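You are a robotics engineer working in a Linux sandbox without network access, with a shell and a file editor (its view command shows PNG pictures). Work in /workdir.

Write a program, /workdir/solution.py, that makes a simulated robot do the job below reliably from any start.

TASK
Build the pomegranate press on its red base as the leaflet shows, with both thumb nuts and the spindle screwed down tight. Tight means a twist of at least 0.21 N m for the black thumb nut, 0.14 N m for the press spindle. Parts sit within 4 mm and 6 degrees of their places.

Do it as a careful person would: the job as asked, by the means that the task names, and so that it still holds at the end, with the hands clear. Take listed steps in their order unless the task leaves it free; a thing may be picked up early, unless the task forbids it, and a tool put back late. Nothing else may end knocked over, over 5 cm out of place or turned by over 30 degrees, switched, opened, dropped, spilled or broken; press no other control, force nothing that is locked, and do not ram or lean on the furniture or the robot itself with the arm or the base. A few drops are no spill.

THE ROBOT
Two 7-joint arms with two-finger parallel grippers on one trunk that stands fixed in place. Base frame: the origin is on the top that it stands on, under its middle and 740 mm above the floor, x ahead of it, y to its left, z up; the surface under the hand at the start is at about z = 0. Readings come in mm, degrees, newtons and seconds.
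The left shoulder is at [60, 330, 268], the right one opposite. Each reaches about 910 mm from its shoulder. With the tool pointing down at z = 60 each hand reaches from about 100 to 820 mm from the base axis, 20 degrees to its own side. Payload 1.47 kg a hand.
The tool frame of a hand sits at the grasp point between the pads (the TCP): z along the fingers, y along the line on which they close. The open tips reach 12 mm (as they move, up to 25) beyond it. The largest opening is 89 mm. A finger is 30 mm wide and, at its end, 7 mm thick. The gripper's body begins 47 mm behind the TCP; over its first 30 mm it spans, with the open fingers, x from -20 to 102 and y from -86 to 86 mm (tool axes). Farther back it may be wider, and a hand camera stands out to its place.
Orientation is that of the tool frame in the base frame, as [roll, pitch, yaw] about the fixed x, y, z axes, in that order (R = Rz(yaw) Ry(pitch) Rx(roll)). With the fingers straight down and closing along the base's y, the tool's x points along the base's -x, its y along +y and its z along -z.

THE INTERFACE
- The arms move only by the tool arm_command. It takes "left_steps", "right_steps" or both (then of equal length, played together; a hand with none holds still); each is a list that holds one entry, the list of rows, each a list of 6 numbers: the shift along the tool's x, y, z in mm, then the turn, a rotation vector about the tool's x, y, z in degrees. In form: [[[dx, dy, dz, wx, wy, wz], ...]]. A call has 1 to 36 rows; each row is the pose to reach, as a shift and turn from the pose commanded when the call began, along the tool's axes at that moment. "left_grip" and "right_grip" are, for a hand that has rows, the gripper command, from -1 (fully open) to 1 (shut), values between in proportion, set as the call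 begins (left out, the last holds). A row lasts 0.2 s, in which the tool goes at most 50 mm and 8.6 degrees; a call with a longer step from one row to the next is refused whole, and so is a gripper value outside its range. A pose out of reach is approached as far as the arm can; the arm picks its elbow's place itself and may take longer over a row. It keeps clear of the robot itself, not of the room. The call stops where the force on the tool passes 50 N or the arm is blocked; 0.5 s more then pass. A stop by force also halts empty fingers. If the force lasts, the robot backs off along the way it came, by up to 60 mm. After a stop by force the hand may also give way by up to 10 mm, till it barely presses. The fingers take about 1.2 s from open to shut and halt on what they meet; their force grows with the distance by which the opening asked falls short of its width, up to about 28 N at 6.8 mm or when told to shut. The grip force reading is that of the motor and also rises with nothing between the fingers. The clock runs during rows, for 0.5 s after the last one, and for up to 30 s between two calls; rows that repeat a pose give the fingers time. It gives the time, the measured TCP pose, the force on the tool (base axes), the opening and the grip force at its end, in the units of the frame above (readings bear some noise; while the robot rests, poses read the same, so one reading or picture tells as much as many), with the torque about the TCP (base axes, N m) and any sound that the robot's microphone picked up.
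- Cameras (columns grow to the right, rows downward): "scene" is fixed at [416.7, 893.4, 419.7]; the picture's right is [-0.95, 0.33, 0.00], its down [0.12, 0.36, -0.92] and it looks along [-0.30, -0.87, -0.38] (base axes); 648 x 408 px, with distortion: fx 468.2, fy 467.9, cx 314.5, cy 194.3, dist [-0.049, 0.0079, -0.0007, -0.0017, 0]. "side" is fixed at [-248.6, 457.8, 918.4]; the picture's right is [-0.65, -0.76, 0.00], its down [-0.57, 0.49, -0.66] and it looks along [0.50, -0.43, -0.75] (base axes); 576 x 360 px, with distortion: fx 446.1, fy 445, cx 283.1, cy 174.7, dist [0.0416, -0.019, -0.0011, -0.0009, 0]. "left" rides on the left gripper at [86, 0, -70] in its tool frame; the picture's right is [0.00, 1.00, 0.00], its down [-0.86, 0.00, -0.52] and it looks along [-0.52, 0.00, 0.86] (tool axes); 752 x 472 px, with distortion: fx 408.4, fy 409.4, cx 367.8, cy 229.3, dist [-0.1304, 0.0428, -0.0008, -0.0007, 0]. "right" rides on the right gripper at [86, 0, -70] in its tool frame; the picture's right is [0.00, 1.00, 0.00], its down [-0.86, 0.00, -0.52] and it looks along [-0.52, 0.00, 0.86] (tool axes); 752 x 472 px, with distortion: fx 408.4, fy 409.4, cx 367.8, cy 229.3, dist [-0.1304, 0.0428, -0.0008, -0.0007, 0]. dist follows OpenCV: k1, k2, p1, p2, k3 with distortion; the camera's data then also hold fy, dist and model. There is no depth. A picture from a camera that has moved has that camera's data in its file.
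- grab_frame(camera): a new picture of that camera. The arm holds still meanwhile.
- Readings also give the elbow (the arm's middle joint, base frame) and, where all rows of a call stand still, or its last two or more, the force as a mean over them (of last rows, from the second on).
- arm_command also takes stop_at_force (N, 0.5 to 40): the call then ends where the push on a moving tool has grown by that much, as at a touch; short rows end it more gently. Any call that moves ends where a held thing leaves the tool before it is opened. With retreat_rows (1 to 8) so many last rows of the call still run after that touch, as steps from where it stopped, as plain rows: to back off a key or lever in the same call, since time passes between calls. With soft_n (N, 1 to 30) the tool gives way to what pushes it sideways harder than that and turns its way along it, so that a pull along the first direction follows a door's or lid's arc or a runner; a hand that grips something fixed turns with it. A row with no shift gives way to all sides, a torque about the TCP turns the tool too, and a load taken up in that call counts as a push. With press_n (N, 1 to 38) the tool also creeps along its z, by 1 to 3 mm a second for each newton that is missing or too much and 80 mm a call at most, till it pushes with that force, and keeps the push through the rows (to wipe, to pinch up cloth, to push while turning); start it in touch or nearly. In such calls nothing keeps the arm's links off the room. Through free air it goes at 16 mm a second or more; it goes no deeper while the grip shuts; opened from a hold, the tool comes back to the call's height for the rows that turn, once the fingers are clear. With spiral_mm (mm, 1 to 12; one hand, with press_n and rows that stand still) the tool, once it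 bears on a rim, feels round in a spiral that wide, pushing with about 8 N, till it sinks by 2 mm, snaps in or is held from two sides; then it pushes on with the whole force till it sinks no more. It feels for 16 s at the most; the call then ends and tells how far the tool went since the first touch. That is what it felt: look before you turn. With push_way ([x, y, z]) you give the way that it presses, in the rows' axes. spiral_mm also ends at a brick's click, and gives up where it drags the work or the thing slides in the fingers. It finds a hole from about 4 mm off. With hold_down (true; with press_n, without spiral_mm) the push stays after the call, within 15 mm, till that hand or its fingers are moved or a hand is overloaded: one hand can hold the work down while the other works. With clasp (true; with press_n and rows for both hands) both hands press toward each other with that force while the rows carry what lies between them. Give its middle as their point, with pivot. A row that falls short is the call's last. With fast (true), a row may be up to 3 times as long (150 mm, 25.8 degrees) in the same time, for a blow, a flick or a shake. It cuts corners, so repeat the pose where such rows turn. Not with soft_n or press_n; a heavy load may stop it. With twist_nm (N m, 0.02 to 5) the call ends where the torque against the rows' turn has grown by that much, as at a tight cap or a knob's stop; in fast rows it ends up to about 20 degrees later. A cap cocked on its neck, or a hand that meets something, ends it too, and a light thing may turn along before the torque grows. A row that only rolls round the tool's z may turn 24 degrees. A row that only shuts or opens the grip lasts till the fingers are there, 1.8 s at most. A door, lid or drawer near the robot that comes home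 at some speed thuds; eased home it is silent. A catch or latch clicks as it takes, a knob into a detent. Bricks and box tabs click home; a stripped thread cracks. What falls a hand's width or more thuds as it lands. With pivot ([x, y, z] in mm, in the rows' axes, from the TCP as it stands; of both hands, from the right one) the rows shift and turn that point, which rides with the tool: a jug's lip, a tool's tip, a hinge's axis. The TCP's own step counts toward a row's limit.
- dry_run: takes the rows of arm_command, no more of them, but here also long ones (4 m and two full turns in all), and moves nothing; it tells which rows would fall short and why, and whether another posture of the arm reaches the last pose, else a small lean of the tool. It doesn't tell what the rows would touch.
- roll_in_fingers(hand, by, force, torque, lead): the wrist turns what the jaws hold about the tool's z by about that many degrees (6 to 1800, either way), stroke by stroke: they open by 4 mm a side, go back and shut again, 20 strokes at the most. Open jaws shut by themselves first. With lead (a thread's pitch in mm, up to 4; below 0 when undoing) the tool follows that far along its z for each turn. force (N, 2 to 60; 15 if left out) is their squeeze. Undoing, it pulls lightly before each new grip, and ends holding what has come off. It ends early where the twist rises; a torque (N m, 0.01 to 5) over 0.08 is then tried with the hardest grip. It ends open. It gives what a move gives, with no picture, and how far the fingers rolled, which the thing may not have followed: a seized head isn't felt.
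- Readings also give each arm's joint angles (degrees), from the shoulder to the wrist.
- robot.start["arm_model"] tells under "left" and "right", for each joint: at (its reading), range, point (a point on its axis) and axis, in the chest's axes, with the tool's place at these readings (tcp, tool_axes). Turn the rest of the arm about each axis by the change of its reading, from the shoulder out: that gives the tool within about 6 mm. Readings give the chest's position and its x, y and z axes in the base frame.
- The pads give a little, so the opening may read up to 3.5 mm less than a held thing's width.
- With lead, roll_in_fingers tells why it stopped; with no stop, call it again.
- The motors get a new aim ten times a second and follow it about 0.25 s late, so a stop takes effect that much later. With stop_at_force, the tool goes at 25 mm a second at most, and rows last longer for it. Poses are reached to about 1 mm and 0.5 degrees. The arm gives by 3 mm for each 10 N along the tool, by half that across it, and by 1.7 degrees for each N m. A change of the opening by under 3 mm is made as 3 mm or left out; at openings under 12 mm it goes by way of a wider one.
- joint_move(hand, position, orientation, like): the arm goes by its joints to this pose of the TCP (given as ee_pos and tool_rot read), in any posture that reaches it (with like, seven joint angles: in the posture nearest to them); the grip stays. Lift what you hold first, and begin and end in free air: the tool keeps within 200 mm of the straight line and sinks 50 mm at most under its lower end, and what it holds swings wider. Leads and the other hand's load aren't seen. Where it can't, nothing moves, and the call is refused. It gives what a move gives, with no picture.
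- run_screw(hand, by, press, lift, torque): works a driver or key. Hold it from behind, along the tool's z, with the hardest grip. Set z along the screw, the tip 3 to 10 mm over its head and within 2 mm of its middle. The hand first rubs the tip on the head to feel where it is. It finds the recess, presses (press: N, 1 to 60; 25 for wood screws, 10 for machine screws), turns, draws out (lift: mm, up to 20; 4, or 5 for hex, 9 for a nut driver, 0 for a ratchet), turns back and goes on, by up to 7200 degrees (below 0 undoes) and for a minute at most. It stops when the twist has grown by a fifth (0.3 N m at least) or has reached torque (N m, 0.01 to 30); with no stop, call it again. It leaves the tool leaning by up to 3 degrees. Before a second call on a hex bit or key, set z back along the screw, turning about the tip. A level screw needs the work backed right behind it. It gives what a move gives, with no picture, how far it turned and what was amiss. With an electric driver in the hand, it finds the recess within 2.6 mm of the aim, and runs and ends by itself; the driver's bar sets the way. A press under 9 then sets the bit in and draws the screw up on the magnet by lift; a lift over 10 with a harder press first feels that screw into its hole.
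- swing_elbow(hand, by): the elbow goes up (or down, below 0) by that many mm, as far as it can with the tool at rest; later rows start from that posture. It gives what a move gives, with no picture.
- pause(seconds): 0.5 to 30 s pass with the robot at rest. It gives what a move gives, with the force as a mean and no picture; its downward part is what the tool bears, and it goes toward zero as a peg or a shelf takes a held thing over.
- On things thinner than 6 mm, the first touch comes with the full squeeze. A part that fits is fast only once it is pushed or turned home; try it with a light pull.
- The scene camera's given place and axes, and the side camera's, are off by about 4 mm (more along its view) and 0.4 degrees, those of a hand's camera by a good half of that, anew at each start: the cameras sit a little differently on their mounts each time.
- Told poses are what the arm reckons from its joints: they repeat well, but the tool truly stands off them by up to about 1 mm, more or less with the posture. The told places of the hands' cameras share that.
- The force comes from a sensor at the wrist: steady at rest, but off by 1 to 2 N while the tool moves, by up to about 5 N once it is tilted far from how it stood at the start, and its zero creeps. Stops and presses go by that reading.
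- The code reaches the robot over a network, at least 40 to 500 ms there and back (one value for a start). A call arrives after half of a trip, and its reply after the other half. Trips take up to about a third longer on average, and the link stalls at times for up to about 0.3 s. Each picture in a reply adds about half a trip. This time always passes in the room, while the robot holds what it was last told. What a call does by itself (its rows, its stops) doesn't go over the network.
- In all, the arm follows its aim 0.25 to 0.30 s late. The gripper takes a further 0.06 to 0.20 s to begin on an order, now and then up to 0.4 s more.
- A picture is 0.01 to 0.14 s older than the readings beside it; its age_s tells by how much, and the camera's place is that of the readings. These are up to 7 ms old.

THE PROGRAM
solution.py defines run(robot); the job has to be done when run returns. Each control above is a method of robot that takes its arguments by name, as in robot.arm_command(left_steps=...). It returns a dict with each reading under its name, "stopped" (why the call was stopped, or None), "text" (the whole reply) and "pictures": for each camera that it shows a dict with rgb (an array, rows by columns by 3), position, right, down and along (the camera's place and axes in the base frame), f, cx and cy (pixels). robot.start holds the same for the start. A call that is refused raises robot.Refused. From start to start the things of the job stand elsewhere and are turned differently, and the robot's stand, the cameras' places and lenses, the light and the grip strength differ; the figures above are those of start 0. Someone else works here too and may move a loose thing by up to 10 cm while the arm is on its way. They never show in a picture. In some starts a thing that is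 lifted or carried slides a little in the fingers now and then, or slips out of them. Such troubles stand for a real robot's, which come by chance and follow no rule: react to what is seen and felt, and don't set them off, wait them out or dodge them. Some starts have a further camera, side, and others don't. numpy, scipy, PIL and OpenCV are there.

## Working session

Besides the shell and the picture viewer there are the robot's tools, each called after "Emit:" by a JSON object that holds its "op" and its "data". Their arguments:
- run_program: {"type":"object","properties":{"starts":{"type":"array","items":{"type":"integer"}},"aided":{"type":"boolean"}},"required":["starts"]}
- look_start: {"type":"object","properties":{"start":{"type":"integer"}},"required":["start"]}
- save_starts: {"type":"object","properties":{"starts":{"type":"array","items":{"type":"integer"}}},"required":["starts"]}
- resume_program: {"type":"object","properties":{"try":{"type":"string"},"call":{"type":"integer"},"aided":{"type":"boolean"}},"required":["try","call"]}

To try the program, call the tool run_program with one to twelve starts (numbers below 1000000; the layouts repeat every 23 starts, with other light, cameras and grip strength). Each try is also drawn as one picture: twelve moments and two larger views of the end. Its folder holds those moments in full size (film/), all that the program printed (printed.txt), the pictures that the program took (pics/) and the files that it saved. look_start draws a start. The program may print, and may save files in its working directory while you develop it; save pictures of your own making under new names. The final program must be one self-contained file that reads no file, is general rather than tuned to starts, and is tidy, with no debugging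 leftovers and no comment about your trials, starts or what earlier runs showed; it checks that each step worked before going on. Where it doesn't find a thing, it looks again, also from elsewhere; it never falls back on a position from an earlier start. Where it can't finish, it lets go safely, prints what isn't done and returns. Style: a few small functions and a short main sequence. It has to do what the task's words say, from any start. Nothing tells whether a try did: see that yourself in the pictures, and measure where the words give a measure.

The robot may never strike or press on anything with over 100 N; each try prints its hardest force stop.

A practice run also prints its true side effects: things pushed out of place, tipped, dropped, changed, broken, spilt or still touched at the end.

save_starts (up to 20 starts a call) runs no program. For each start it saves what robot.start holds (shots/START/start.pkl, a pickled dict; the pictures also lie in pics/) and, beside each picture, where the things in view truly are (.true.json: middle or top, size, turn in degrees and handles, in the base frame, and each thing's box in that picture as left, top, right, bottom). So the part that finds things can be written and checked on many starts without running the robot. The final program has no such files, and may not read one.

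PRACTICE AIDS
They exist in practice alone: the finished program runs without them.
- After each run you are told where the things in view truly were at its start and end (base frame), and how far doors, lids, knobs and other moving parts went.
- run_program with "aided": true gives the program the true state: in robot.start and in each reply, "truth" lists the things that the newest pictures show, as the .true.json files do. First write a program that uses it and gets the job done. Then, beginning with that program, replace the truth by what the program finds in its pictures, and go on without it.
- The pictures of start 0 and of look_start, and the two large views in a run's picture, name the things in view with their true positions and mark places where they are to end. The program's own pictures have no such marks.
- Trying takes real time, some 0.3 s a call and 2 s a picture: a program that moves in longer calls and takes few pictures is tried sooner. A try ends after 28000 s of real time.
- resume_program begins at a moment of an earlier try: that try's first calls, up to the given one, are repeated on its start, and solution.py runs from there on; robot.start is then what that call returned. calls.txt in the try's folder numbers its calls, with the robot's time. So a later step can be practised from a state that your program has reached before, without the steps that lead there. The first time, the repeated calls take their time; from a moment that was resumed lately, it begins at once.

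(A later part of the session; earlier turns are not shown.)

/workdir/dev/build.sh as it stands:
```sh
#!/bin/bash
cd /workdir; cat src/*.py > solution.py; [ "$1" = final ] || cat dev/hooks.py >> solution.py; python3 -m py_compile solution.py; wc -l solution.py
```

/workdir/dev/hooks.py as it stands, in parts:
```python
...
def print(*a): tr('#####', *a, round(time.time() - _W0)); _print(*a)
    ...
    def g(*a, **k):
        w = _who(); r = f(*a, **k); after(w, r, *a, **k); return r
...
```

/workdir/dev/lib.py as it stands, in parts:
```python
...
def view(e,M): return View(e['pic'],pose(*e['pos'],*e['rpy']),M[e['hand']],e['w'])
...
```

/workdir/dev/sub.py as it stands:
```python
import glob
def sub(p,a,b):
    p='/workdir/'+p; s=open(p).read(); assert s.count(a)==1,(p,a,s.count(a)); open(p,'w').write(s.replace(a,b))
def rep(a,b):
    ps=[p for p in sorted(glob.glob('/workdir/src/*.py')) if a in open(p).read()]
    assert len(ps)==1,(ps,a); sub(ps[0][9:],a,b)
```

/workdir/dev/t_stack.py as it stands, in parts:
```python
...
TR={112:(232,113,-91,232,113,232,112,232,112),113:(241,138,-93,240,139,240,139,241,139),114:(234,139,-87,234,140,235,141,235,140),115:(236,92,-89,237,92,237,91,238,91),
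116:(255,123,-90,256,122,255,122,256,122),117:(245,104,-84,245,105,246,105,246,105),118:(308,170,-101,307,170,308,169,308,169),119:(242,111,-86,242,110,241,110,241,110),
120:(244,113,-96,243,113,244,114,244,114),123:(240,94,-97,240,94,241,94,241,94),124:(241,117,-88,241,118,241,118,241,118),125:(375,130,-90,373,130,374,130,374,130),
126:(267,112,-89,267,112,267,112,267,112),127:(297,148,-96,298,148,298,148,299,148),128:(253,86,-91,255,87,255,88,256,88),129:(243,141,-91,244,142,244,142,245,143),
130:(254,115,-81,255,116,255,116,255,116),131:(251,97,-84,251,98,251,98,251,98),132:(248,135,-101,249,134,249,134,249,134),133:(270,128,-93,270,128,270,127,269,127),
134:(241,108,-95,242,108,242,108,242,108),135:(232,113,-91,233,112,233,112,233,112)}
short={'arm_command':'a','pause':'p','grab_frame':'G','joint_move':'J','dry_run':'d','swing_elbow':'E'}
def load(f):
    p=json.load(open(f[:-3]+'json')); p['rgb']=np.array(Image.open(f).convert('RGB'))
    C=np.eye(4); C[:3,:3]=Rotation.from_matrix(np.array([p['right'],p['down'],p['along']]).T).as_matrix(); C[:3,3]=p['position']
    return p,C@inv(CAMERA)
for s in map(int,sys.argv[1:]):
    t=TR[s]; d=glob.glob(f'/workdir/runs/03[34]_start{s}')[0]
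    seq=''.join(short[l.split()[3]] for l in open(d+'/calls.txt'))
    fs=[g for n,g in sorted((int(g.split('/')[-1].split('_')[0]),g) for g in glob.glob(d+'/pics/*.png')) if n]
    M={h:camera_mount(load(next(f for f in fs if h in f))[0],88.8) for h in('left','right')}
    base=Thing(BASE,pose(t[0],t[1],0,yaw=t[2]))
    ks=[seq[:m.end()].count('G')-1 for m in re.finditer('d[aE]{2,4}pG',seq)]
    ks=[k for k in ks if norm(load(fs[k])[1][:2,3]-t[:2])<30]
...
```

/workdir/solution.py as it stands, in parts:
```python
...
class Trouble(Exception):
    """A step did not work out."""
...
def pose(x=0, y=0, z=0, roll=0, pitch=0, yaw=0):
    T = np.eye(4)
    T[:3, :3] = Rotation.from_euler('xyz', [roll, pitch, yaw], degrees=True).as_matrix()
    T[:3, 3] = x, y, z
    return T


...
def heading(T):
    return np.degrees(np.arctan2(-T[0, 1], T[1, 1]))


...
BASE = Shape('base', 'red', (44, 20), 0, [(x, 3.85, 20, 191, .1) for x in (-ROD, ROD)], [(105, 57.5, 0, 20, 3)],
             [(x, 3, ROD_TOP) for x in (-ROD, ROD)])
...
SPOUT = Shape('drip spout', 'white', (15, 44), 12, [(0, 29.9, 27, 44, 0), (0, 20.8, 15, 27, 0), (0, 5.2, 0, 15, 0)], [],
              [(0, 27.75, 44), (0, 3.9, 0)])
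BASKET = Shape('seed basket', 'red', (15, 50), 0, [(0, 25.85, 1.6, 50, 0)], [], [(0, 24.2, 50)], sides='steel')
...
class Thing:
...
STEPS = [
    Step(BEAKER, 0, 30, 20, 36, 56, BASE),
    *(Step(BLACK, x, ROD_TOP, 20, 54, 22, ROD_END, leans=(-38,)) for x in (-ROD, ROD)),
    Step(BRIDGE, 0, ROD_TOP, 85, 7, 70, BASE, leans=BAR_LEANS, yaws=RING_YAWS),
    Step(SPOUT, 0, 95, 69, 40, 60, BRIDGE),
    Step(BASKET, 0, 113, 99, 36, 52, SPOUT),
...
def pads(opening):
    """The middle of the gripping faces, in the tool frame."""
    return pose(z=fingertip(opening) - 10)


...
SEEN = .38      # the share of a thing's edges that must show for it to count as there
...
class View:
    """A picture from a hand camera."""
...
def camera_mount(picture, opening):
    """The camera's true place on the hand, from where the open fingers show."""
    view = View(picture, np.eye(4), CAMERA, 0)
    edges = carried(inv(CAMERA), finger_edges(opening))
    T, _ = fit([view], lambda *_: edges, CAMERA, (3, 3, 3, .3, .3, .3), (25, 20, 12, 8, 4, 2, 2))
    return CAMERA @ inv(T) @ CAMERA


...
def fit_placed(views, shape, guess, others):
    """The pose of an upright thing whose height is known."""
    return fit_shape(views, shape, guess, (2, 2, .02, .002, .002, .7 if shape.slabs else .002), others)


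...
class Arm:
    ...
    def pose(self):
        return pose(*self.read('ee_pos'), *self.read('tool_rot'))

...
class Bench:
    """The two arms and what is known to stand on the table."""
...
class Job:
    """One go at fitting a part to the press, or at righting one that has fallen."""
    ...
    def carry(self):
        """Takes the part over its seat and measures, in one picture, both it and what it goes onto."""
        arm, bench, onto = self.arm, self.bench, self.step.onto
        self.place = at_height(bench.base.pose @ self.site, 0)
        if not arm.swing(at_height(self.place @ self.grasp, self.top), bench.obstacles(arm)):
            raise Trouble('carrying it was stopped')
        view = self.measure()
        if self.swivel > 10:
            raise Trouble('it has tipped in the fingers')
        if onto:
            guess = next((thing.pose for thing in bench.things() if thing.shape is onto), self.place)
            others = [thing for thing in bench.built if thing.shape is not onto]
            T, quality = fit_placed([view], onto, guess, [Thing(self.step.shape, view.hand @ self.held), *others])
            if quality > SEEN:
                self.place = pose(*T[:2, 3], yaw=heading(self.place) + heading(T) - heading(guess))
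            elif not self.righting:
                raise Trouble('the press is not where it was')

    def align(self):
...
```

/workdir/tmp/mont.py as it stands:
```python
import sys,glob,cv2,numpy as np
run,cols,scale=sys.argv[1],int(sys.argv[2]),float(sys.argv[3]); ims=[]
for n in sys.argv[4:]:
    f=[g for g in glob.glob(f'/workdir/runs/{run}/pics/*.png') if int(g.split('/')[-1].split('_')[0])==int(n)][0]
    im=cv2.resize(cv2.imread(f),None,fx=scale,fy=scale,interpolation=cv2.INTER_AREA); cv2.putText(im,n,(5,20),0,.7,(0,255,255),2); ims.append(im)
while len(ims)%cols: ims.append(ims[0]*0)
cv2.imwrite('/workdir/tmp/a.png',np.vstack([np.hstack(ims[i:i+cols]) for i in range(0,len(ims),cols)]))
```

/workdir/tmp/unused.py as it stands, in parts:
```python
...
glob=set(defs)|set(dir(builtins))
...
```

```bash
cd /workdir && PYTHONPATH=dev python3 - <<'E'
from sub import rep
rep("""            others = [thing for thing in bench.built if thing.shape is not onto]
            T, quality = fit_placed([view], onto, guess, [Thing(self.step.shape, view.hand @ self.held), *others])
            if quality > SEEN:
                self.place = pose(*T[:2, 3], yaw=heading(self.place) + heading(T) - heading(guess))
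            elif not self.righting:
                raise Trouble('the press is not where it was')
""","""            hiding = [Thing(self.step.shape, view.hand @ self.held), *bench.built]
            T, quality = fit_placed([view], onto, guess, [thing for thing in hiding if thing.shape is not onto])
            if quality > SEEN:
                self.place = pose(*T[:2, 3], yaw=heading(self.place) + heading(T) - heading(guess))
            elif not self.righting:
                raise Trouble('the press is not where it was')
            if onto in (SPOUT, BASKET):
                self.favour_middle(view, hiding)

    def favour_middle(self, view, hiding):
        \"\"\"Uses up to 1 mm of the part's play to bring it nearer the base's middle, lest small offsets add up.\"\"\"
        T, quality = fit_placed([view], BASE, self.bench.base.pose, hiding)
        if quality > SEEN:
            off = (T - self.place)[:2, 3]
            self.place = pose(*off / max(2, norm(off))) @ self.place
""")
E
cd dev && sed -e '/^for s in map/,$d' t_stack.py > t_fav.py && cat >> t_fav.py <<'E'
from types import SimpleNamespace as NS
for s in 128,129,126:
    t=TR[s]; d=glob.glob(f'/workdir/runs/03[34]_start{s}')[0]
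    seq=''.join(short[l.split()[3]] for l in open(d+'/calls.txt'))
    fs=[g for n,g in sorted((int(g.split('/')[-1].split('_')[0]),g) for g in glob.glob(d+'/pics/*.png')) if n]
    M={h:camera_mount(load(next(f for f in fs if h in f))[0],88.8) for h in('left','right')}
    base=Thing(BASE,pose(t[0],t[1],0,yaw=t[2]))
    ks=[seq[:m.end()].count('G')-1 for m in re.finditer('d[aE]{2,4}pG',seq)]
    ks=[k for k in ks if norm(load(fs[k])[1][:2,3]-t[:2])<30]
    for st,k in zip([STEPS[i] for i in (0,3,4,5,6)],ks):
        i=STEPS.index(st); b=Bench.__new__(Bench); b.base=base; b.loose=[]; b.built=[Thing(x.shape,base.pose@pose(x.along,0,x.seat)) for x in STEPS[:i]]; b.obstacles=lambda a:None
        p,H=load(fs[k]); v=View(p,H,M['left' if 'left' in fs[k] else 'right'],st.width)
        j=Job.__new__(Job); j.bench,j.step,j.site,j.top,j.righting=b,st,pose(),0,False
        j.held=inv(H)@pose(*(H@pads(st.width))[:3,3],yaw=t[2])@pose(z=-st.grip_height); j.grasp=inv(j.held)
        j.arm=NS(swing=lambda *a:True); j.measure=lambda:v
        j.carry(); new=j.place.copy(); j.favour_middle=lambda *a:None; j.carry()
        print(s,st.shape.name,'plain',(j.place-base.pose)[:2,3],'nudge',(new-j.place)[:2,3])
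E
python3 t_fav.py; cd ..; dev/build.sh final; awk 'length>120' solution.py; python3 tmp/unused.py; diff solution_033.bak solution.py
```

```text
128 juice beaker plain [0.52 1.31] nudge [0. 0.]
128 funnel bridge plain [0.36 1.46] nudge [0. 0.]
128 drip spout plain [0.08 0.08] nudge [0. 0.]
128 seed basket plain [1.05 1.44] nudge [-0.66  0.06]
128 plunger plain [2.86 1.26] nudge [-0.97 -0.25]
129 juice beaker plain [-0.38 -0.48] nudge [0. 0.]
129 funnel bridge plain [-0.28  1.32] nudge [0. 0.]
129 drip spout plain [-0.39  1.59] nudge [0. 0.]
129 seed basket plain [0.73 1.58] nudge [-0.47 -0.83]
129 plunger plain [0.4  1.35] nudge [-0.56 -0.65]
126 juice beaker plain [ 1.5  -0.22] nudge [0. 0.]
126 funnel bridge plain [-0.08 -0.65] nudge [0. 0.]
126 drip spout plain [0.33 0.16] nudge [0. 0.]
126 seed basket plain [ 0.49 -0.71] nudge [-0.1  -0.36]
126 plunger plain [ 0.59 -0.23] nudge [ 0.16 -0.18]
1547 solution.py
1291,1292c1291,1292
<             others = [thing for thing in bench.built if thing.shape is not onto]
<             T, quality = fit_placed([view], onto, guess, [Thing(self.step.shape, view.hand @ self.held), *others])
---
>             hiding = [Thing(self.step.shape, view.hand @ self.held), *bench.built]
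>             T, quality = fit_placed([view], onto, guess, [thing for thing in hiding if thing.shape is not onto])
1296a1297,1305
>             if onto in (SPOUT, BASKET):
>                 self.favour_middle(view, hiding)
> 
>     def favour_middle(self, view, hiding):
>         """Uses up to 1 mm of the part's play to bring it nearer the base's middle, lest small offsets add up."""
>         T, quality = fit_placed([view], BASE, self.bench.base.pose, hiding)
>         if quality > SEEN:
>             off = (T - self.place)[:2, 3]
>             self.place = pose(*off / max(2, norm(off))) @ self.place
```

Emit:
{"op": "run_program", "data": {"starts": [141,142,143,144,145,146,147,148,149,150,151,152]}}

```text
start 141: the program ran to its end; ended at 1367 s after 805 calls; force stops 0; side effects: none; picture: runs/035_start141/film.png
truly, at the start (base frame, mm): red press base middle [308.0, 170.0, 97.0], turned -101.0 degrees; steel juice beaker middle [106.0, -70.0, 26.0], turned -170.0 degrees; black spacer middle [448.0, -163.0, 42.0], turned -175.0 degrees; brass spacer middle [457.0, -268.0, 48.0], turned -175.0 degrees; black spacer middle [452.0, -215.0, 42.0], turned -175.0 degrees; brass spacer middle [461.0, -321.0, 48.0], turned -175.0 degrees; funnel bridge middle [227.0, 440.0, 18.0], turned 9.0 degrees; white drip spout middle [350.0, -191.0, 34.0], turned -175.0 degrees; seed basket middle [164.0, 84.0, 25.0], turned -170.0 degrees; wooden plunger middle [155.0, 200.0, 17.0], turned 144.0 degrees; red crossbar middle [240.0, 356.0, 21.0], turned 9.0 degrees; black thumb nut middle [415.0, 220.0, 9.0], turned 180.0 degrees; black thumb nut middle [415.0, 150.0, 9.0], turned 180.0 degrees; press spindle middle [360.0, -305.0, 46.0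], turned -85.0 degrees; leaflet middle [554.0, 121.0, 133.0], turned -88.0 degrees; steel mill crown middle [415.0, 550.0, 25.0], turned 180.0 degrees
truly, at the end (base frame, mm): red press base middle [308.0, 170.0, 97.0], turned -101.0 degrees; steel juice beaker middle [308.0, 170.0, 46.0], turned -177.0 degrees; black spacer middle [322.0, 247.0, 53.0], turned 36.0 degrees; brass spacer middle [322.0, 247.0, 133.0], turned 164.0 degrees; black spacer middle [293.0, 94.0, 53.0], turned 35.0 degrees; brass spacer middle [293.0, 94.0, 133.0], turned 125.0 degrees; funnel bridge middle [308.0, 170.0, 90.0], turned -101.0 degrees; white drip spout middle [308.0, 171.0, 91.0], turned 24.0 degrees; seed basket middle [309.0, 171.0, 124.0], turned 90.0 degrees; wooden plunger middle [308.0, 171.0, 148.0], turned -97.0 degrees; red crossbar middle [308.0, 169.0, 179.0], turned -101.0 degrees; black thumb nut middle [322.0, 247.0, 195.0], turned -48.0 degrees; black thumb nut middle [293.0, 94.0, 195.0], turned -172.0 degrees; press spindle middle [308.0, 169.0, 193.0], turned 109.0 degrees; rock salt jar middle [320.0, 645.0, 74.0], turned 180.0 degrees; steel mill crown middle [320.0, 550.0, 25.0], turned 180.0 degrees
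juice beaker: in place
black spacer: in place
black spacer: in place
funnel bridge: in place
drip spout: in place
seed basket: in place
plunger: in place
brass spacer: in place
brass spacer: in place
crossbar: in place
thumb nut: in place
thumb nut: in place
spindle: in place
The press is built.

start 142: the program ran to its end; ended at 1389 s after 828 calls; force stops 0; side effects: none; picture: runs/035_start142/film.png
truly, at the start (base frame, mm): red press base middle [242.0, 111.0, 97.0], turned -86.0 degrees; steel juice beaker middle [101.0, -116.0, 26.0], turned -165.0 degrees; black spacer middle [384.0, -210.0, 42.0], turned -173.0 degrees; brass spacer middle [396.0, -316.0, 48.0], turned -173.0 degrees; black spacer middle [390.0, -263.0, 42.0], turned -173.0 degrees; brass spacer middle [403.0, -368.0, 48.0], turned -173.0 degrees; funnel bridge middle [248.0, 393.0, 18.0], turned -1.0 degrees; white drip spout middle [287.0, -242.0, 34.0], turned -173.0 degrees; seed basket middle [99.0, 27.0, 25.0], turned -164.0 degrees; wooden plunger middle [97.0, 124.0, 17.0], turned 151.0 degrees; red crossbar middle [246.0, 308.0, 21.0], turned -1.0 degrees; black thumb nut middle [369.0, 215.0, 9.0], turned -167.0 degrees; black thumb nut middle [374.0, 65.0, 9.0], turned 153.0 degrees; press spindle middle [301.0, -356.0, 46.0], turned -83.0 degrees; steel mill crown middle [365.0, 500.0, 25.0], turned 180.0 degrees; peppercorn jar middle [365.0, 595.0, 74.0], turned 180.0 degrees
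truly, at the end (base frame, mm): red press base middle [242.0, 111.0, 97.0], turned -86.0 degrees; steel juice beaker middle [242.0, 111.0, 46.0], turned -152.0 degrees; black spacer middle [236.0, 189.0, 53.0], turned 51.0 degrees; brass spacer middle [236.0, 189.0, 133.0], turned -179.0 degrees; black spacer middle [247.0, 33.0, 53.0], turned 51.0 degrees; brass spacer middle [247.0, 33.0, 133.0], turned 147.0 degrees; funnel bridge middle [242.0, 110.0, 90.0], turned -86.0 degrees; white drip spout middle [242.0, 111.0, 91.0], turned 140.0 degrees; seed basket middle [242.0, 111.0, 124.0], turned -140.0 degrees; wooden plunger middle [242.0, 111.0, 148.0], turned -144.0 degrees; red crossbar middle [242.0, 111.0, 179.0], turned 94.0 degrees; black thumb nut middle [236.0, 188.0, 195.0], turned 60.0 degrees; black thumb nut middle [247.0, 33.0, 195.0], turned 0.0 degrees; press spindle middle [242.0, 111.0, 193.0], turned 104.0 degrees; rock salt jar middle [270.0, 595.0, 74.0], turned 180.0 degrees; peppercorn jar middle [365.0, 595.0, 74.0], turned 180.0 degrees
juice beaker: in place
black spacer: in place
black spacer: in place
funnel bridge: in place
drip spout: in place
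seed basket: in place
plunger: in place
brass spacer: in place
brass spacer: in place
crossbar: in place
thumb nut: in place
thumb nut: in place
spindle: in place
The press is built.

start 143: the program ran to its end; ended at 1544 s after 884 calls; force stops 0; side effects: none; picture: runs/035_start143/film.png
truly, at the start (base frame, mm): red press base middle [244.0, 113.0, 97.0], turned -96.0 degrees; steel juice beaker middle [157.0, -233.0, 26.0], turned -149.0 degrees; black spacer middle [372.0, -208.0, 42.0], turned -178.0 degrees; brass spacer middle [376.0, -314.0, 48.0], turned -178.0 degrees; black spacer middle [374.0, -261.0, 42.0], turned -178.0 degrees; brass spacer middle [379.0, -367.0, 48.0], turned -178.0 degrees; funnel bridge middle [245.0, 371.0, 18.0], turned 2.0 degrees; white drip spout middle [273.0, -232.0, 34.0], turned -178.0 degrees; seed basket middle [119.0, 65.0, 25.0], turned 171.0 degrees; wooden plunger middle [116.0, 166.0, 17.0], turned 154.0 degrees; red crossbar middle [248.0, 286.0, 21.0], turned 2.0 degrees; black thumb nut middle [380.0, 235.0, 9.0], turned -169.0 degrees; black thumb nut middle [344.0, 176.0, 9.0], turned -179.0 degrees; press spindle middle [278.0, -347.0, 46.0], turned -88.0 degrees; steel mill crown middle [365.0, 500.0, 25.0], turned 180.0 degrees; leaflet middle [517.0, 146.0, 133.0], turned -92.0 degrees
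truly, at the end (base frame, mm): red press base middle [244.0, 113.0, 97.0], turned -96.0 degrees; steel juice beaker middle [244.0, 114.0, 46.0], turned 96.0 degrees; black spacer middle [252.0, 191.0, 53.0], turned 73.0 degrees; brass spacer middle [251.0, 191.0, 133.0], turned -178.0 degrees; black spacer middle [236.0, 36.0, 53.0], turned 78.0 degrees; brass spacer middle [236.0, 36.0, 133.0], turned 138.0 degrees; funnel bridge middle [244.0, 113.0, 90.0], turned -95.0 degrees; white drip spout middle [244.0, 114.0, 91.0], turned -103.0 degrees; seed basket middle [244.0, 114.0, 124.0], turned -115.0 degrees; wooden plunger middle [244.0, 113.0, 148.0], turned -153.0 degrees; red crossbar middle [244.0, 114.0, 179.0], turned 84.0 degrees; black thumb nut middle [236.0, 36.0, 195.0], turned -167.0 degrees; black thumb nut middle [251.0, 191.0, 195.0], turned -105.0 degrees; press spindle middle [244.0, 114.0, 192.0], turned 105.0 degrees; rock salt jar middle [270.0, 595.0, 74.0], turned 180.0 degrees; peppercorn jar middle [365.0, 595.0, 74.0], turned 180.0 degrees
juice beaker: in place
black spacer: it has slid in the fingers
black spacer: in place
black spacer: in place
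funnel bridge: in place
drip spout: in place
seed basket: in place
plunger: in place
brass spacer: in place
brass spacer: in place
crossbar: in place
thumb nut: in place
thumb nut: in place
spindle: in place
The press is built.

start 144: the program ran to its end; ended at 1650 s after 804 calls; force stops 0; side effects: none; picture: runs/035_start144/film.png
truly, at the start (base frame, mm): red press base middle [256.0, 89.0, 97.0], turned -94.0 degrees; steel juice beaker middle [65.0, -158.0, 26.0], turned 141.0 degrees; black spacer middle [364.0, -203.0, 42.0], turned 176.0 degrees; brass spacer middle [357.0, -308.0, 48.0], turned 176.0 degrees; black spacer middle [361.0, -256.0, 42.0], turned 176.0 degrees; brass spacer middle [353.0, -361.0, 48.0], turned 176.0 degrees; funnel bridge middle [219.0, 395.0, 18.0], turned 17.0 degrees; white drip spout middle [263.0, -216.0, 34.0], turned 176.0 degrees; seed basket middle [145.0, -7.0, 25.0], turned 173.0 degrees; wooden plunger middle [89.0, 106.0, 17.0], turned 169.0 degrees; red crossbar middle [244.0, 313.0, 21.0], turned 17.0 degrees; black thumb nut middle [360.0, 225.0, 9.0], turned -147.0 degrees; black thumb nut middle [380.0, 71.0, 9.0], turned 169.0 degrees; press spindle middle [255.0, -331.0, 46.0], turned -94.0 degrees; steel mill crown middle [365.0, 500.0, 25.0], turned -180.0 degrees; leaflet middle [518.0, 135.0, 133.0], turned -90.0 degrees
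truly, at the end (base frame, mm): red press base middle [256.0, 89.0, 97.0], turned -94.0 degrees; steel juice beaker middle [256.0, 89.0, 46.0], turned 147.0 degrees; black spacer middle [261.0, 168.0, 53.0], turned 43.0 degrees; brass spacer middle [261.0, 168.0, 133.0], turned -176.0 degrees; black spacer middle [251.0, 12.0, 53.0], turned 43.0 degrees; brass spacer middle [250.0, 12.0, 133.0], turned 123.0 degrees; funnel bridge middle [256.0, 88.0, 90.0], turned -94.0 degrees; white drip spout middle [257.0, 89.0, 91.0], turned 123.0 degrees; seed basket middle [256.0, 89.0, 124.0], turned 159.0 degrees; wooden plunger middle [256.0, 88.0, 148.0], turned 136.0 degrees; red crossbar middle [256.0, 89.0, 179.0], turned 86.0 degrees; black thumb nut middle [261.0, 167.0, 195.0], turned -128.0 degrees; black thumb nut middle [251.0, 11.0, 195.0], turned 8.0 degrees; press spindle middle [256.0, 89.0, 193.0], turned 107.0 degrees; rock salt jar middle [270.0, 595.0, 74.0], turned -180.0 degrees; peppercorn jar middle [365.0, 595.0, 74.0], turned -180.0 degrees
juice beaker: in place
black spacer: in place
black spacer: in place
funnel bridge: in place
drip spout: in place
seed basket: in place
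plunger: in place
brass spacer: in place
brass spacer: in place
crossbar: in place
thumb nut: in place
thumb nut: in place
spindle: in place
The press is built.

start 145: the program ran to its end; ended at 1499 s after 823 calls; force stops 0; side effects: none; picture: runs/035_start145/film.png
truly, at the start (base frame, mm): red press base middle [256.0, 90.0, 97.0], turned -101.0 degrees; steel juice beaker middle [99.0, -224.0, 26.0], turned -173.0 degrees; black spacer middle [376.0, -198.0, 42.0], turned 178.0 degrees; brass spacer middle [372.0, -304.0, 48.0], turned 178.0 degrees; black spacer middle [374.0, -251.0, 42.0], turned 178.0 degrees; brass spacer middle [370.0, -357.0, 48.0], turned 178.0 degrees; funnel bridge middle [257.0, 358.0, 18.0], turned -32.0 degrees; white drip spout middle [276.0, -214.0, 34.0], turned 178.0 degrees; seed basket middle [95.0, 77.0, 25.0], turned 151.0 degrees; wooden plunger middle [90.0, 161.0, 17.0], turned -177.0 degrees; red crossbar middle [213.0, 285.0, 21.0], turned -32.0 degrees; black thumb nut middle [375.0, 212.0, 9.0], turned 177.0 degrees; black thumb nut middle [376.0, 77.0, 9.0], turned 177.0 degrees; press spindle middle [271.0, -329.0, 46.0], turned -92.0 degrees; leaflet middle [518.0, 153.0, 133.0], turned -93.0 degrees; steel mill crown middle [365.0, 500.0, 25.0], turned -180.0 degrees
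truly, at the end (base frame, mm): red press base middle [256.0, 90.0, 97.0], turned -101.0 degrees; steel juice beaker middle [256.0, 90.0, 46.0], turned -94.0 degrees; black spacer middle [270.0, 167.0, 53.0], turned 37.0 degrees; brass spacer middle [270.0, 167.0, 133.0], turned 176.0 degrees; black spacer middle [241.0, 14.0, 53.0], turned 27.0 degrees; brass spacer middle [241.0, 14.0, 133.0], turned 118.0 degrees; funnel bridge middle [256.0, 91.0, 90.0], turned -101.0 degrees; white drip spout middle [256.0, 91.0, 91.0], turned 127.0 degrees; seed basket middle [255.0, 91.0, 124.0], turned 50.0 degrees; wooden plunger middle [255.0, 90.0, 148.0], turned 63.0 degrees; red crossbar middle [256.0, 90.0, 179.0], turned 79.0 degrees; black thumb nut middle [270.0, 167.0, 195.0], turned -175.0 degrees; black thumb nut middle [241.0, 14.0, 195.0], turned 18.0 degrees; press spindle middle [256.0, 90.0, 192.0], turned 109.0 degrees; rock salt jar middle [270.0, 595.0, 74.0], turned -180.0 degrees; peppercorn jar middle [365.0, 595.0, 74.0], turned -180.0 degrees
juice beaker: in place
black spacer: in place
black spacer: in place
funnel bridge: in place
drip spout: in place
seed basket: in place
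plunger: in place
brass spacer: in place
brass spacer: in place
crossbar: in place
thumb nut: in place
thumb nut: in place
spindle: in place
The press is built.

start 146: the program ran to its end; ended at 1497 s after 822 calls; force stops 0; side effects: none; picture: runs/035_start146/film.png
truly, at the start (base frame, mm): red press base middle [240.0, 94.0, 97.0], turned -96.0 degrees; steel juice beaker middle [109.0, -200.0, 26.0], turned -159.0 degrees; black spacer middle [384.0, -208.0, 42.0], turned -173.0 degrees; brass spacer middle [398.0, -313.0, 48.0], turned -173.0 degrees; black spacer middle [391.0, -261.0, 42.0], turned -173.0 degrees; brass spacer middle [404.0, -366.0, 48.0], turned -173.0 degrees; funnel bridge middle [328.0, 359.0, 18.0], turned -6.0 degrees; white drip spout middle [288.0, -240.0, 34.0], turned -173.0 degrees; seed basket middle [101.0, 48.0, 25.0], turned 175.0 degrees; wooden plunger middle [102.0, 155.0, 17.0], turned 167.0 degrees; red crossbar middle [319.0, 274.0, 21.0], turned -6.0 degrees; black thumb nut middle [354.0, 199.0, 9.0], turned 158.0 degrees; black thumb nut middle [344.0, 128.0, 9.0], turned -168.0 degrees; press spindle middle [302.0, -354.0, 46.0], turned -83.0 degrees; leaflet middle [524.0, 50.0, 133.0], turned -90.0 degrees; steel mill crown middle [365.0, 500.0, 25.0], turned -180.0 degrees
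truly, at the end (base frame, mm): red press base middle [240.0, 94.0, 97.0], turned -97.0 degrees; steel juice beaker middle [241.0, 95.0, 46.0], turned -76.0 degrees; black spacer middle [249.0, 172.0, 53.0], turned 41.0 degrees; brass spacer middle [249.0, 172.0, 133.0], turned -179.0 degrees; black spacer middle [231.0, 17.0, 53.0], turned 41.0 degrees; brass spacer middle [232.0, 17.0, 133.0], turned 136.0 degrees; funnel bridge middle [241.0, 95.0, 90.0], turned -97.0 degrees; white drip spout middle [240.0, 96.0, 91.0], turned -100.0 degrees; seed basket middle [241.0, 96.0, 124.0], turned 49.0 degrees; wooden plunger middle [241.0, 95.0, 148.0], turned -90.0 degrees; red crossbar middle [240.0, 94.0, 179.0], turned -97.0 degrees; black thumb nut middle [231.0, 17.0, 195.0], turned 170.0 degrees; black thumb nut middle [249.0, 172.0, 195.0], turned -88.0 degrees; press spindle middle [240.0, 94.0, 193.0], turned 103.0 degrees; rock salt jar middle [270.0, 595.0, 74.0], turned -180.0 degrees; peppercorn jar middle [365.0, 595.0, 74.0], turned -180.0 degrees
juice beaker: in place
black spacer: in place
black spacer: in place
funnel bridge: in place
drip spout: in place
seed basket: in place
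plunger: in place
brass spacer: in place
brass spacer: in place
crossbar: in place
thumb nut: in place
thumb nut: in place
spindle: in place
The press is built.

start 147: the program ran to its end; ended at 1671 s after 960 calls; force stops 0; side effects: none; picture: runs/035_start147/film.png
truly, at the start (base frame, mm): red press base middle [241.0, 117.0, 97.0], turned -88.0 degrees; steel juice beaker middle [155.0, -258.0, 26.0], turned -165.0 degrees; black spacer middle [367.0, -191.0, 42.0], turned 180.0 degrees; brass spacer middle [367.0, -297.0, 48.0], turned 180.0 degrees; black spacer middle [367.0, -244.0, 42.0], turned 180.0 degrees; brass spacer middle [366.0, -350.0, 48.0], turned 180.0 degrees; funnel bridge middle [222.0, 404.0, 18.0], turned 11.0 degrees; white drip spout middle [267.0, -211.0, 34.0], turned 180.0 degrees; seed basket middle [85.0, 64.0, 25.0], turned 166.0 degrees; wooden plunger middle [126.0, 197.0, 17.0], turned -152.0 degrees; red crossbar middle [238.0, 320.0, 21.0], turned 11.0 degrees; black thumb nut middle [357.0, 225.0, 9.0], turned 171.0 degrees; black thumb nut middle [358.0, 172.0, 9.0], turned -179.0 degrees; press spindle middle [266.0, -326.0, 46.0], turned -90.0 degrees; leaflet middle [513.0, 95.0, 133.0], turned -90.0 degrees; steel mill crown middle [365.0, 500.0, 25.0], turned -180.0 degrees
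truly, at the end (base frame, mm): red press base middle [241.0, 117.0, 97.0], turned -88.0 degrees; steel juice beaker middle [241.0, 117.0, 46.0], turned -173.0 degrees; black spacer middle [238.0, 195.0, 53.0], turned 50.0 degrees; brass spacer middle [238.0, 195.0, 133.0], turned -170.0 degrees; black spacer middle [244.0, 39.0, 53.0], turned 43.0 degrees; brass spacer middle [243.0, 39.0, 133.0], turned 132.0 degrees; funnel bridge middle [241.0, 116.0, 90.0], turned -88.0 degrees; white drip spout middle [241.0, 116.0, 91.0], turned 132.0 degrees; seed basket middle [241.0, 116.0, 124.0], turned 179.0 degrees; wooden plunger middle [242.0, 116.0, 148.0], turned 19.0 degrees; red crossbar middle [241.0, 116.0, 179.0], turned 92.0 degrees; black thumb nut middle [244.0, 39.0, 195.0], turned -167.0 degrees; black thumb nut middle [238.0, 195.0, 195.0], turned -124.0 degrees; press spindle middle [241.0, 116.0, 192.0], turned 112.0 degrees; rock salt jar middle [270.0, 595.0, 74.0], turned -180.0 degrees; peppercorn jar middle [365.0, 595.0, 74.0], turned -180.0 degrees
juice beaker: carrying it was stopped
juice beaker: in place
black spacer: in place
black spacer: in place
funnel bridge: in place
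drip spout: in place
seed basket: in place
plunger: in place
brass spacer: in place
brass spacer: in place
crossbar: in place
thumb nut: carrying it was stopped
thumb nut: in place
thumb nut: in place
spindle: in place
The press is built.

start 148: the program ran to its end; ended at 437 s after 173 calls; force stops 0; side effects: none; picture: runs/035_start148/film.png
truly, at the start (base frame, mm): red press base middle [375.0, 130.0, 97.0], turned -90.0 degrees; steel juice beaker middle [146.0, -74.0, 26.0], turned -156.0 degrees; black spacer middle [484.0, -221.0, 42.0], turned 176.0 degrees; brass spacer middle [477.0, -327.0, 48.0], turned 176.0 degrees; black spacer middle [481.0, -274.0, 42.0], turned 176.0 degrees; brass spacer middle [474.0, -380.0, 48.0], turned 176.0 degrees; funnel bridge middle [393.0, 411.0, 18.0], turned -1.0 degrees; white drip spout middle [383.0, -235.0, 34.0], turned 176.0 degrees; seed basket middle [202.0, 58.0, 25.0], turned 176.0 degrees; wooden plunger middle [199.0, 187.0, 17.0], turned 142.0 degrees; red crossbar middle [392.0, 326.0, 21.0], turned -1.0 degrees; black thumb nut middle [475.0, 206.0, 9.0], turned -166.0 degrees; black thumb nut middle [481.0, 105.0, 9.0], turned -168.0 degrees; press spindle middle [376.0, -350.0, 46.0], turned -94.0 degrees; bar rest middle [393.0, 371.0, 7.0], turned -1.0 degrees; steel mill crown middle [370.0, 500.0, 25.0], turned 180.0 degrees
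truly, at the end (base frame, mm): red press base middle [375.0, 130.0, 97.0], turned -90.0 degrees; steel juice beaker middle [146.0, -74.0, 26.0], turned -156.0 degrees; black spacer middle [484.0, -221.0, 42.0], turned 176.0 degrees; brass spacer middle [477.0, -327.0, 48.0], turned 176.0 degrees; black spacer middle [481.0, -274.0, 42.0], turned 176.0 degrees; brass spacer middle [474.0, -380.0, 48.0], turned 176.0 degrees; funnel bridge middle [393.0, 411.0, 18.0], turned -1.0 degrees; white drip spout middle [383.0, -235.0, 34.0], turned 176.0 degrees; seed basket middle [202.0, 58.0, 25.0], turned 176.0 degrees; wooden plunger middle [199.0, 187.0, 17.0], turned 142.0 degrees; red crossbar middle [392.0, 326.0, 21.0], turned -1.0 degrees; black thumb nut middle [475.0, 206.0, 9.0], turned -166.0 degrees; black thumb nut middle [481.0, 105.0, 9.0], turned -168.0 degrees; press spindle middle [376.0, -350.0, 46.0], turned -94.0 degrees; rock salt jar middle [370.0, 595.0, 74.0], turned 180.0 degrees; press parts board middle [419.0, -297.0, 20.0], turned -94.0 degrees
juice beaker: it is not where it was
juice beaker: it is not where it was
juice beaker: it is not where it was
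juice beaker: it is not where it was
Not done: juice beaker, black spacer, black spacer, funnel bridge, drip spout, seed basket, plunger, brass spacer, brass spacer, crossbar, thumb nut, thumb nut, spindle

start 149: the program ran to its end; ended at 1685 s after 871 calls; force stops 0; side effects: none; picture: runs/035_start149/film.png
truly, at the start (base frame, mm): red press base middle [267.0, 111.0, 97.0], turned -89.0 degrees; steel juice beaker middle [29.0, -147.0, 26.0], turned -167.0 degrees; black spacer middle [412.0, -225.0, 42.0], turned 174.0 degrees; brass spacer middle [400.0, -331.0, 48.0], turned 174.0 degrees; black spacer middle [406.0, -278.0, 42.0], turned 174.0 degrees; brass spacer middle [394.0, -383.0, 48.0], turned 174.0 degrees; funnel bridge middle [308.0, 378.0, 18.0], turned 3.0 degrees; white drip spout middle [310.0, -234.0, 34.0], turned 174.0 degrees; seed basket middle [219.0, -51.0, 25.0], turned -147.0 degrees; wooden plunger middle [145.0, 131.0, 17.0], turned -166.0 degrees; red crossbar middle [313.0, 293.0, 21.0], turned 3.0 degrees; black thumb nut middle [378.0, 221.0, 9.0], turned -154.0 degrees; black thumb nut middle [381.0, 55.0, 9.0], turned 153.0 degrees; press spindle middle [298.0, -349.0, 46.0], turned -96.0 degrees; leaflet middle [524.0, 66.0, 133.0], turned -89.0 degrees; steel mill crown middle [365.0, 500.0, 25.0], turned 180.0 degrees
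truly, at the end (base frame, mm): red press base middle [267.0, 111.0, 97.0], turned -89.0 degrees; steel juice beaker middle [267.0, 111.0, 46.0], turned -70.0 degrees; black spacer middle [265.0, 189.0, 53.0], turned 49.0 degrees; brass spacer middle [265.0, 190.0, 133.0], turned -171.0 degrees; black spacer middle [268.0, 33.0, 53.0], turned 48.0 degrees; brass spacer middle [268.0, 34.0, 133.0], turned 125.0 degrees; funnel bridge middle [267.0, 112.0, 90.0], turned -89.0 degrees; white drip spout middle [267.0, 112.0, 91.0], turned 125.0 degrees; seed basket middle [266.0, 113.0, 124.0], turned -177.0 degrees; wooden plunger middle [266.0, 114.0, 148.0], turned -83.0 degrees; red crossbar middle [267.0, 111.0, 179.0], turned -89.0 degrees; black thumb nut middle [265.0, 189.0, 195.0], turned -121.0 degrees; black thumb nut middle [268.0, 33.0, 195.0], turned -6.0 degrees; press spindle middle [267.0, 111.0, 193.0], turned 101.0 degrees; rock salt jar middle [270.0, 595.0, 74.0], turned 180.0 degrees; peppercorn jar middle [365.0, 595.0, 74.0], turned 180.0 degrees
juice beaker: it is not where it was
juice beaker: in place
black spacer: in place
black spacer: in place
funnel bridge: in place
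drip spout: in place
seed basket: in place
plunger: in place
brass spacer: in place
brass spacer: in place
crossbar: in place
thumb nut: in place
thumb nut: in place
spindle: in place
The press is built.

start 150: the program ran to its end; ended at 1559 s after 813 calls; force stops 0; side effects: none; picture: runs/035_start150/film.png
truly, at the start (base frame, mm): red press base middle [297.0, 148.0, 97.0], turned -96.0 degrees; steel juice beaker middle [107.0, -158.0, 26.0], turned -154.0 degrees; black spacer middle [423.0, -176.0, 42.0], turned 176.0 degrees; brass spacer middle [415.0, -282.0, 48.0], turned 176.0 degrees; black spacer middle [419.0, -229.0, 42.0], turned 176.0 degrees; brass spacer middle [411.0, -335.0, 48.0], turned 176.0 degrees; funnel bridge middle [260.0, 438.0, 18.0], turned -17.0 degrees; white drip spout middle [322.0, -189.0, 34.0], turned 176.0 degrees; seed basket middle [119.0, 125.0, 25.0], turned -157.0 degrees; wooden plunger middle [149.0, 206.0, 17.0], turned 171.0 degrees; red crossbar middle [235.0, 357.0, 21.0], turned -17.0 degrees; black thumb nut middle [374.0, 310.0, 9.0], turned 167.0 degrees; black thumb nut middle [408.0, 119.0, 9.0], turned 154.0 degrees; press spindle middle [313.0, -303.0, 46.0], turned -94.0 degrees; steel mill crown middle [415.0, 550.0, 25.0], turned 180.0 degrees; steel mill crown middle [320.0, 550.0, 25.0], turned 180.0 degrees
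truly, at the end (base frame, mm): red press base middle [297.0, 148.0, 97.0], turned -96.0 degrees; steel juice beaker middle [298.0, 148.0, 46.0], turned -151.0 degrees; black spacer middle [306.0, 226.0, 53.0], turned 48.0 degrees; brass spacer middle [306.0, 226.0, 133.0], turned 169.0 degrees; black spacer middle [288.0, 71.0, 53.0], turned 40.0 degrees; brass spacer middle [288.0, 71.0, 133.0], turned 119.0 degrees; funnel bridge middle [298.0, 147.0, 90.0], turned -96.0 degrees; white drip spout middle [297.0, 147.0, 91.0], turned 20.0 degrees; seed basket middle [297.0, 147.0, 124.0], turned -94.0 degrees; wooden plunger middle [297.0, 148.0, 148.0], turned -135.0 degrees; red crossbar middle [298.0, 149.0, 179.0], turned 84.0 degrees; black thumb nut middle [306.0, 226.0, 195.0], turned -67.0 degrees; black thumb nut middle [289.0, 71.0, 195.0], turned -35.0 degrees; press spindle middle [298.0, 149.0, 192.0], turned 104.0 degrees; rock salt jar middle [320.0, 645.0, 74.0], turned 180.0 degrees; steel mill crown middle [320.0, 550.0, 25.0], turned 180.0 degrees
juice beaker: in place
black spacer: in place
black spacer: in place
funnel bridge: in place
drip spout: in place
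seed basket: in place
plunger: in place
brass spacer: in place
brass spacer: in place
crossbar: in place
thumb nut: in place
thumb nut: in place
spindle: in place
The press is built.

start 151: the program ran to its end; ended at 1574 s after 920 calls; force stops 0; side effects: none; picture: runs/035_start151/film.png
truly, at the start (base frame, mm): red press base middle [253.0, 86.0, 97.0], turned -91.0 degrees; steel juice beaker middle [62.0, -222.0, 26.0], turned -154.0 degrees; black spacer middle [360.0, -207.0, 42.0], turned 179.0 degrees; brass spacer middle [359.0, -313.0, 48.0], turned 179.0 degrees; black spacer middle [360.0, -260.0, 42.0], turned 179.0 degrees; brass spacer middle [359.0, -366.0, 48.0], turned 179.0 degrees; funnel bridge middle [326.0, 374.0, 18.0], turned 0.0 degrees; white drip spout middle [260.0, -226.0, 34.0], turned 179.0 degrees; seed basket middle [116.0, 0.0, 25.0], turned -162.0 degrees; wooden plunger middle [164.0, 248.0, 17.0], turned 161.0 degrees; red crossbar middle [326.0, 289.0, 21.0], turned 0.0 degrees; black thumb nut middle [362.0, 201.0, 9.0], turned -175.0 degrees; black thumb nut middle [399.0, 149.0, 9.0], turned -162.0 degrees; press spindle middle [259.0, -341.0, 46.0], turned -91.0 degrees; leaflet middle [532.0, 45.0, 133.0], turned -90.0 degrees; bar rest middle [326.0, 334.0, 7.0], turned 0.0 degrees
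truly, at the end (base frame, mm): red press base middle [254.0, 86.0, 97.0], turned -91.0 degrees; steel juice beaker middle [253.0, 87.0, 46.0], turned -55.0 degrees; black spacer middle [255.0, 165.0, 53.0], turned 47.0 degrees; brass spacer middle [255.0, 163.0, 133.0], turned -172.0 degrees; black spacer middle [253.0, 8.0, 53.0], turned 39.0 degrees; brass spacer middle [252.0, 8.0, 133.0], turned 129.0 degrees; funnel bridge middle [253.0, 85.0, 90.0], turned -91.0 degrees; white drip spout middle [254.0, 86.0, 91.0], turned -132.0 degrees; seed basket middle [253.0, 87.0, 124.0], turned -82.0 degrees; wooden plunger middle [253.0, 86.0, 148.0], turned -116.0 degrees; red crossbar middle [253.0, 85.0, 179.0], turned -91.0 degrees; black thumb nut middle [255.0, 164.0, 195.0], turned -159.0 degrees; black thumb nut middle [252.0, 8.0, 195.0], turned 65.0 degrees; press spindle middle [253.0, 85.0, 192.0], turned 109.0 degrees; steel mill crown middle [270.0, 500.0, 25.0], turned 180.0 degrees; press parts board middle [300.0, -286.0, 20.0], turned -91.0 degrees
juice beaker: in place
black spacer: in place
black spacer: in place
funnel bridge: in place
drip spout: in place
seed basket: in place
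plunger: lifting it was stopped
plunger: in place
brass spacer: in place
brass spacer: in place
crossbar: in place
thumb nut: it is not where it was
thumb nut: in place
thumb nut: in place
spindle: in place
The press is built.

start 152: the program ran to its end; ended at 1569 s after 914 calls; force stops 0; side effects: none; picture: runs/035_start152/film.png
truly, at the start (base frame, mm): red press base middle [243.0, 141.0, 97.0], turned -91.0 degrees; steel juice beaker middle [40.0, -142.0, 26.0], turned -175.0 degrees; black spacer middle [358.0, -176.0, 42.0], turned -180.0 degrees; brass spacer middle [359.0, -282.0, 48.0], turned -180.0 degrees; black spacer middle [358.0, -229.0, 42.0], turned -180.0 degrees; brass spacer middle [359.0, -335.0, 48.0], turned -180.0 degrees; funnel bridge middle [319.0, 403.0, 18.0], turned -10.0 degrees; white drip spout middle [258.0, -196.0, 34.0], turned -180.0 degrees; seed basket middle [96.0, 81.0, 25.0], turned -172.0 degrees; wooden plunger middle [115.0, 187.0, 17.0], turned 164.0 degrees; red crossbar middle [304.0, 320.0, 21.0], turned -10.0 degrees; black thumb nut middle [374.0, 163.0, 9.0], turned 179.0 degrees; black thumb nut middle [359.0, 106.0, 9.0], turned 160.0 degrees; press spindle middle [259.0, -311.0, 46.0], turned -90.0 degrees; leaflet middle [530.0, 28.0, 133.0], turned -89.0 degrees; bar rest middle [312.0, 364.0, 7.0], turned -10.0 degrees
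truly, at the end (base frame, mm): red press base middle [243.0, 141.0, 97.0], turned -91.0 degrees; steel juice beaker middle [244.0, 142.0, 46.0], turned -176.0 degrees; black spacer middle [245.0, 220.0, 53.0], turned 46.0 degrees; brass spacer middle [246.0, 219.0, 133.0], turned -174.0 degrees; black spacer middle [242.0, 63.0, 53.0], turned 44.0 degrees; brass spacer middle [242.0, 64.0, 133.0], turned 131.0 degrees; funnel bridge middle [243.0, 141.0, 90.0], turned -91.0 degrees; white drip spout middle [243.0, 141.0, 91.0], turned -141.0 degrees; seed basket middle [244.0, 141.0, 124.0], turned -151.0 degrees; wooden plunger middle [243.0, 141.0, 148.0], turned -38.0 degrees; red crossbar middle [243.0, 141.0, 179.0], turned 88.0 degrees; black thumb nut middle [245.0, 219.0, 195.0], turned 37.0 degrees; black thumb nut middle [242.0, 63.0, 195.0], turned -89.0 degrees; press spindle middle [243.0, 141.0, 193.0], turned 109.0 degrees; rock salt jar middle [270.0, 595.0, 74.0], turned 180.0 degrees; peppercorn jar middle [365.0, 595.0, 74.0], turned 180.0 degrees
juice beaker: in place
black spacer: in place
black spacer: in place
funnel bridge: in place
drip spout: in place
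seed basket: it is not where it was
seed basket: in place
plunger: in place
brass spacer: in place
brass spacer: in place
crossbar: in place
thumb nut: in place
thumb nut: in place
spindle: in place
The press is built.
```

```bash
cd /workdir; cp solution.py solution_035.bak; cp -r src src_035; cat > tmp/seq.py <<'E'
import sys,glob,re,json
short={'arm_command':'a','pause':'p','grab_frame':'G','joint_move':'J','dry_run':'d','swing_elbow':'E'}
d=sys.argv[1]; seq=''.join(short[l.split()[3]] for l in open(d+'/calls.txt')); print(seq[:260])
fs=[(n,g) for n,g in sorted((int(g.split('/')[-1].split('_')[0]),g) for g in glob.glob(d+'/pics/*.png')) if n]
print(' '.join(f"{k}:{n}{g.split('_')[-1][0]}z{json.load(open(g[:-3]+'json'))['position'][2]:.0f}" for k,(n,g) in enumerate(fs[:int(sys.argv[2])])))
E
python3 tmp/seq.py runs/035_start148 70
```

```text
JaJpGJpGJpGJpGJJpGJpGJapGaJpGJpGJJpGJaaapGaaaJpGJpGJpGJpGJJpGJpGJapGaJpGJpGJJpGJaaapGaaaJpGJpGJpGJpGJJpGJpGJapGaJpGJpGJJpGJaaapGaaaJpGJpGJpGJpGJJpGJpGJpGJpGJpGJJpGJaaapGaaaJ
0:7lz399 1:11lz400 2:15lz399 3:18lz399 4:24rz400 5:28rz400 6:33rz400 7:38rz400 8:41rz400 9:47lz381 10:55lz187 11:62lz399 12:66lz399 13:69lz399 14:73lz399 15:78rz400 16:82rz400 17:86rz400 18:91rz400 19:94rz400 20:99lz381 21:106lz187 22:113lz399 23:117lz400 24:120lz399 25:123lz399 26:128rz401 27:131rz401 28:136rz400 29:140rz400 30:143rz401 31:148lz381 32:155lz187 33:161lz399 34:164lz400 35:168lz399 36:171lz399 37:175rz400 38:179rz400 39:182rz400 40:185rz400 41:188rz400 42:193lz381 43:199lz189
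```

```bash
cd /workdir && python3 tmp/mont.py 035_start148 2 1 55 199 7 24
```

```text
(no output)
```

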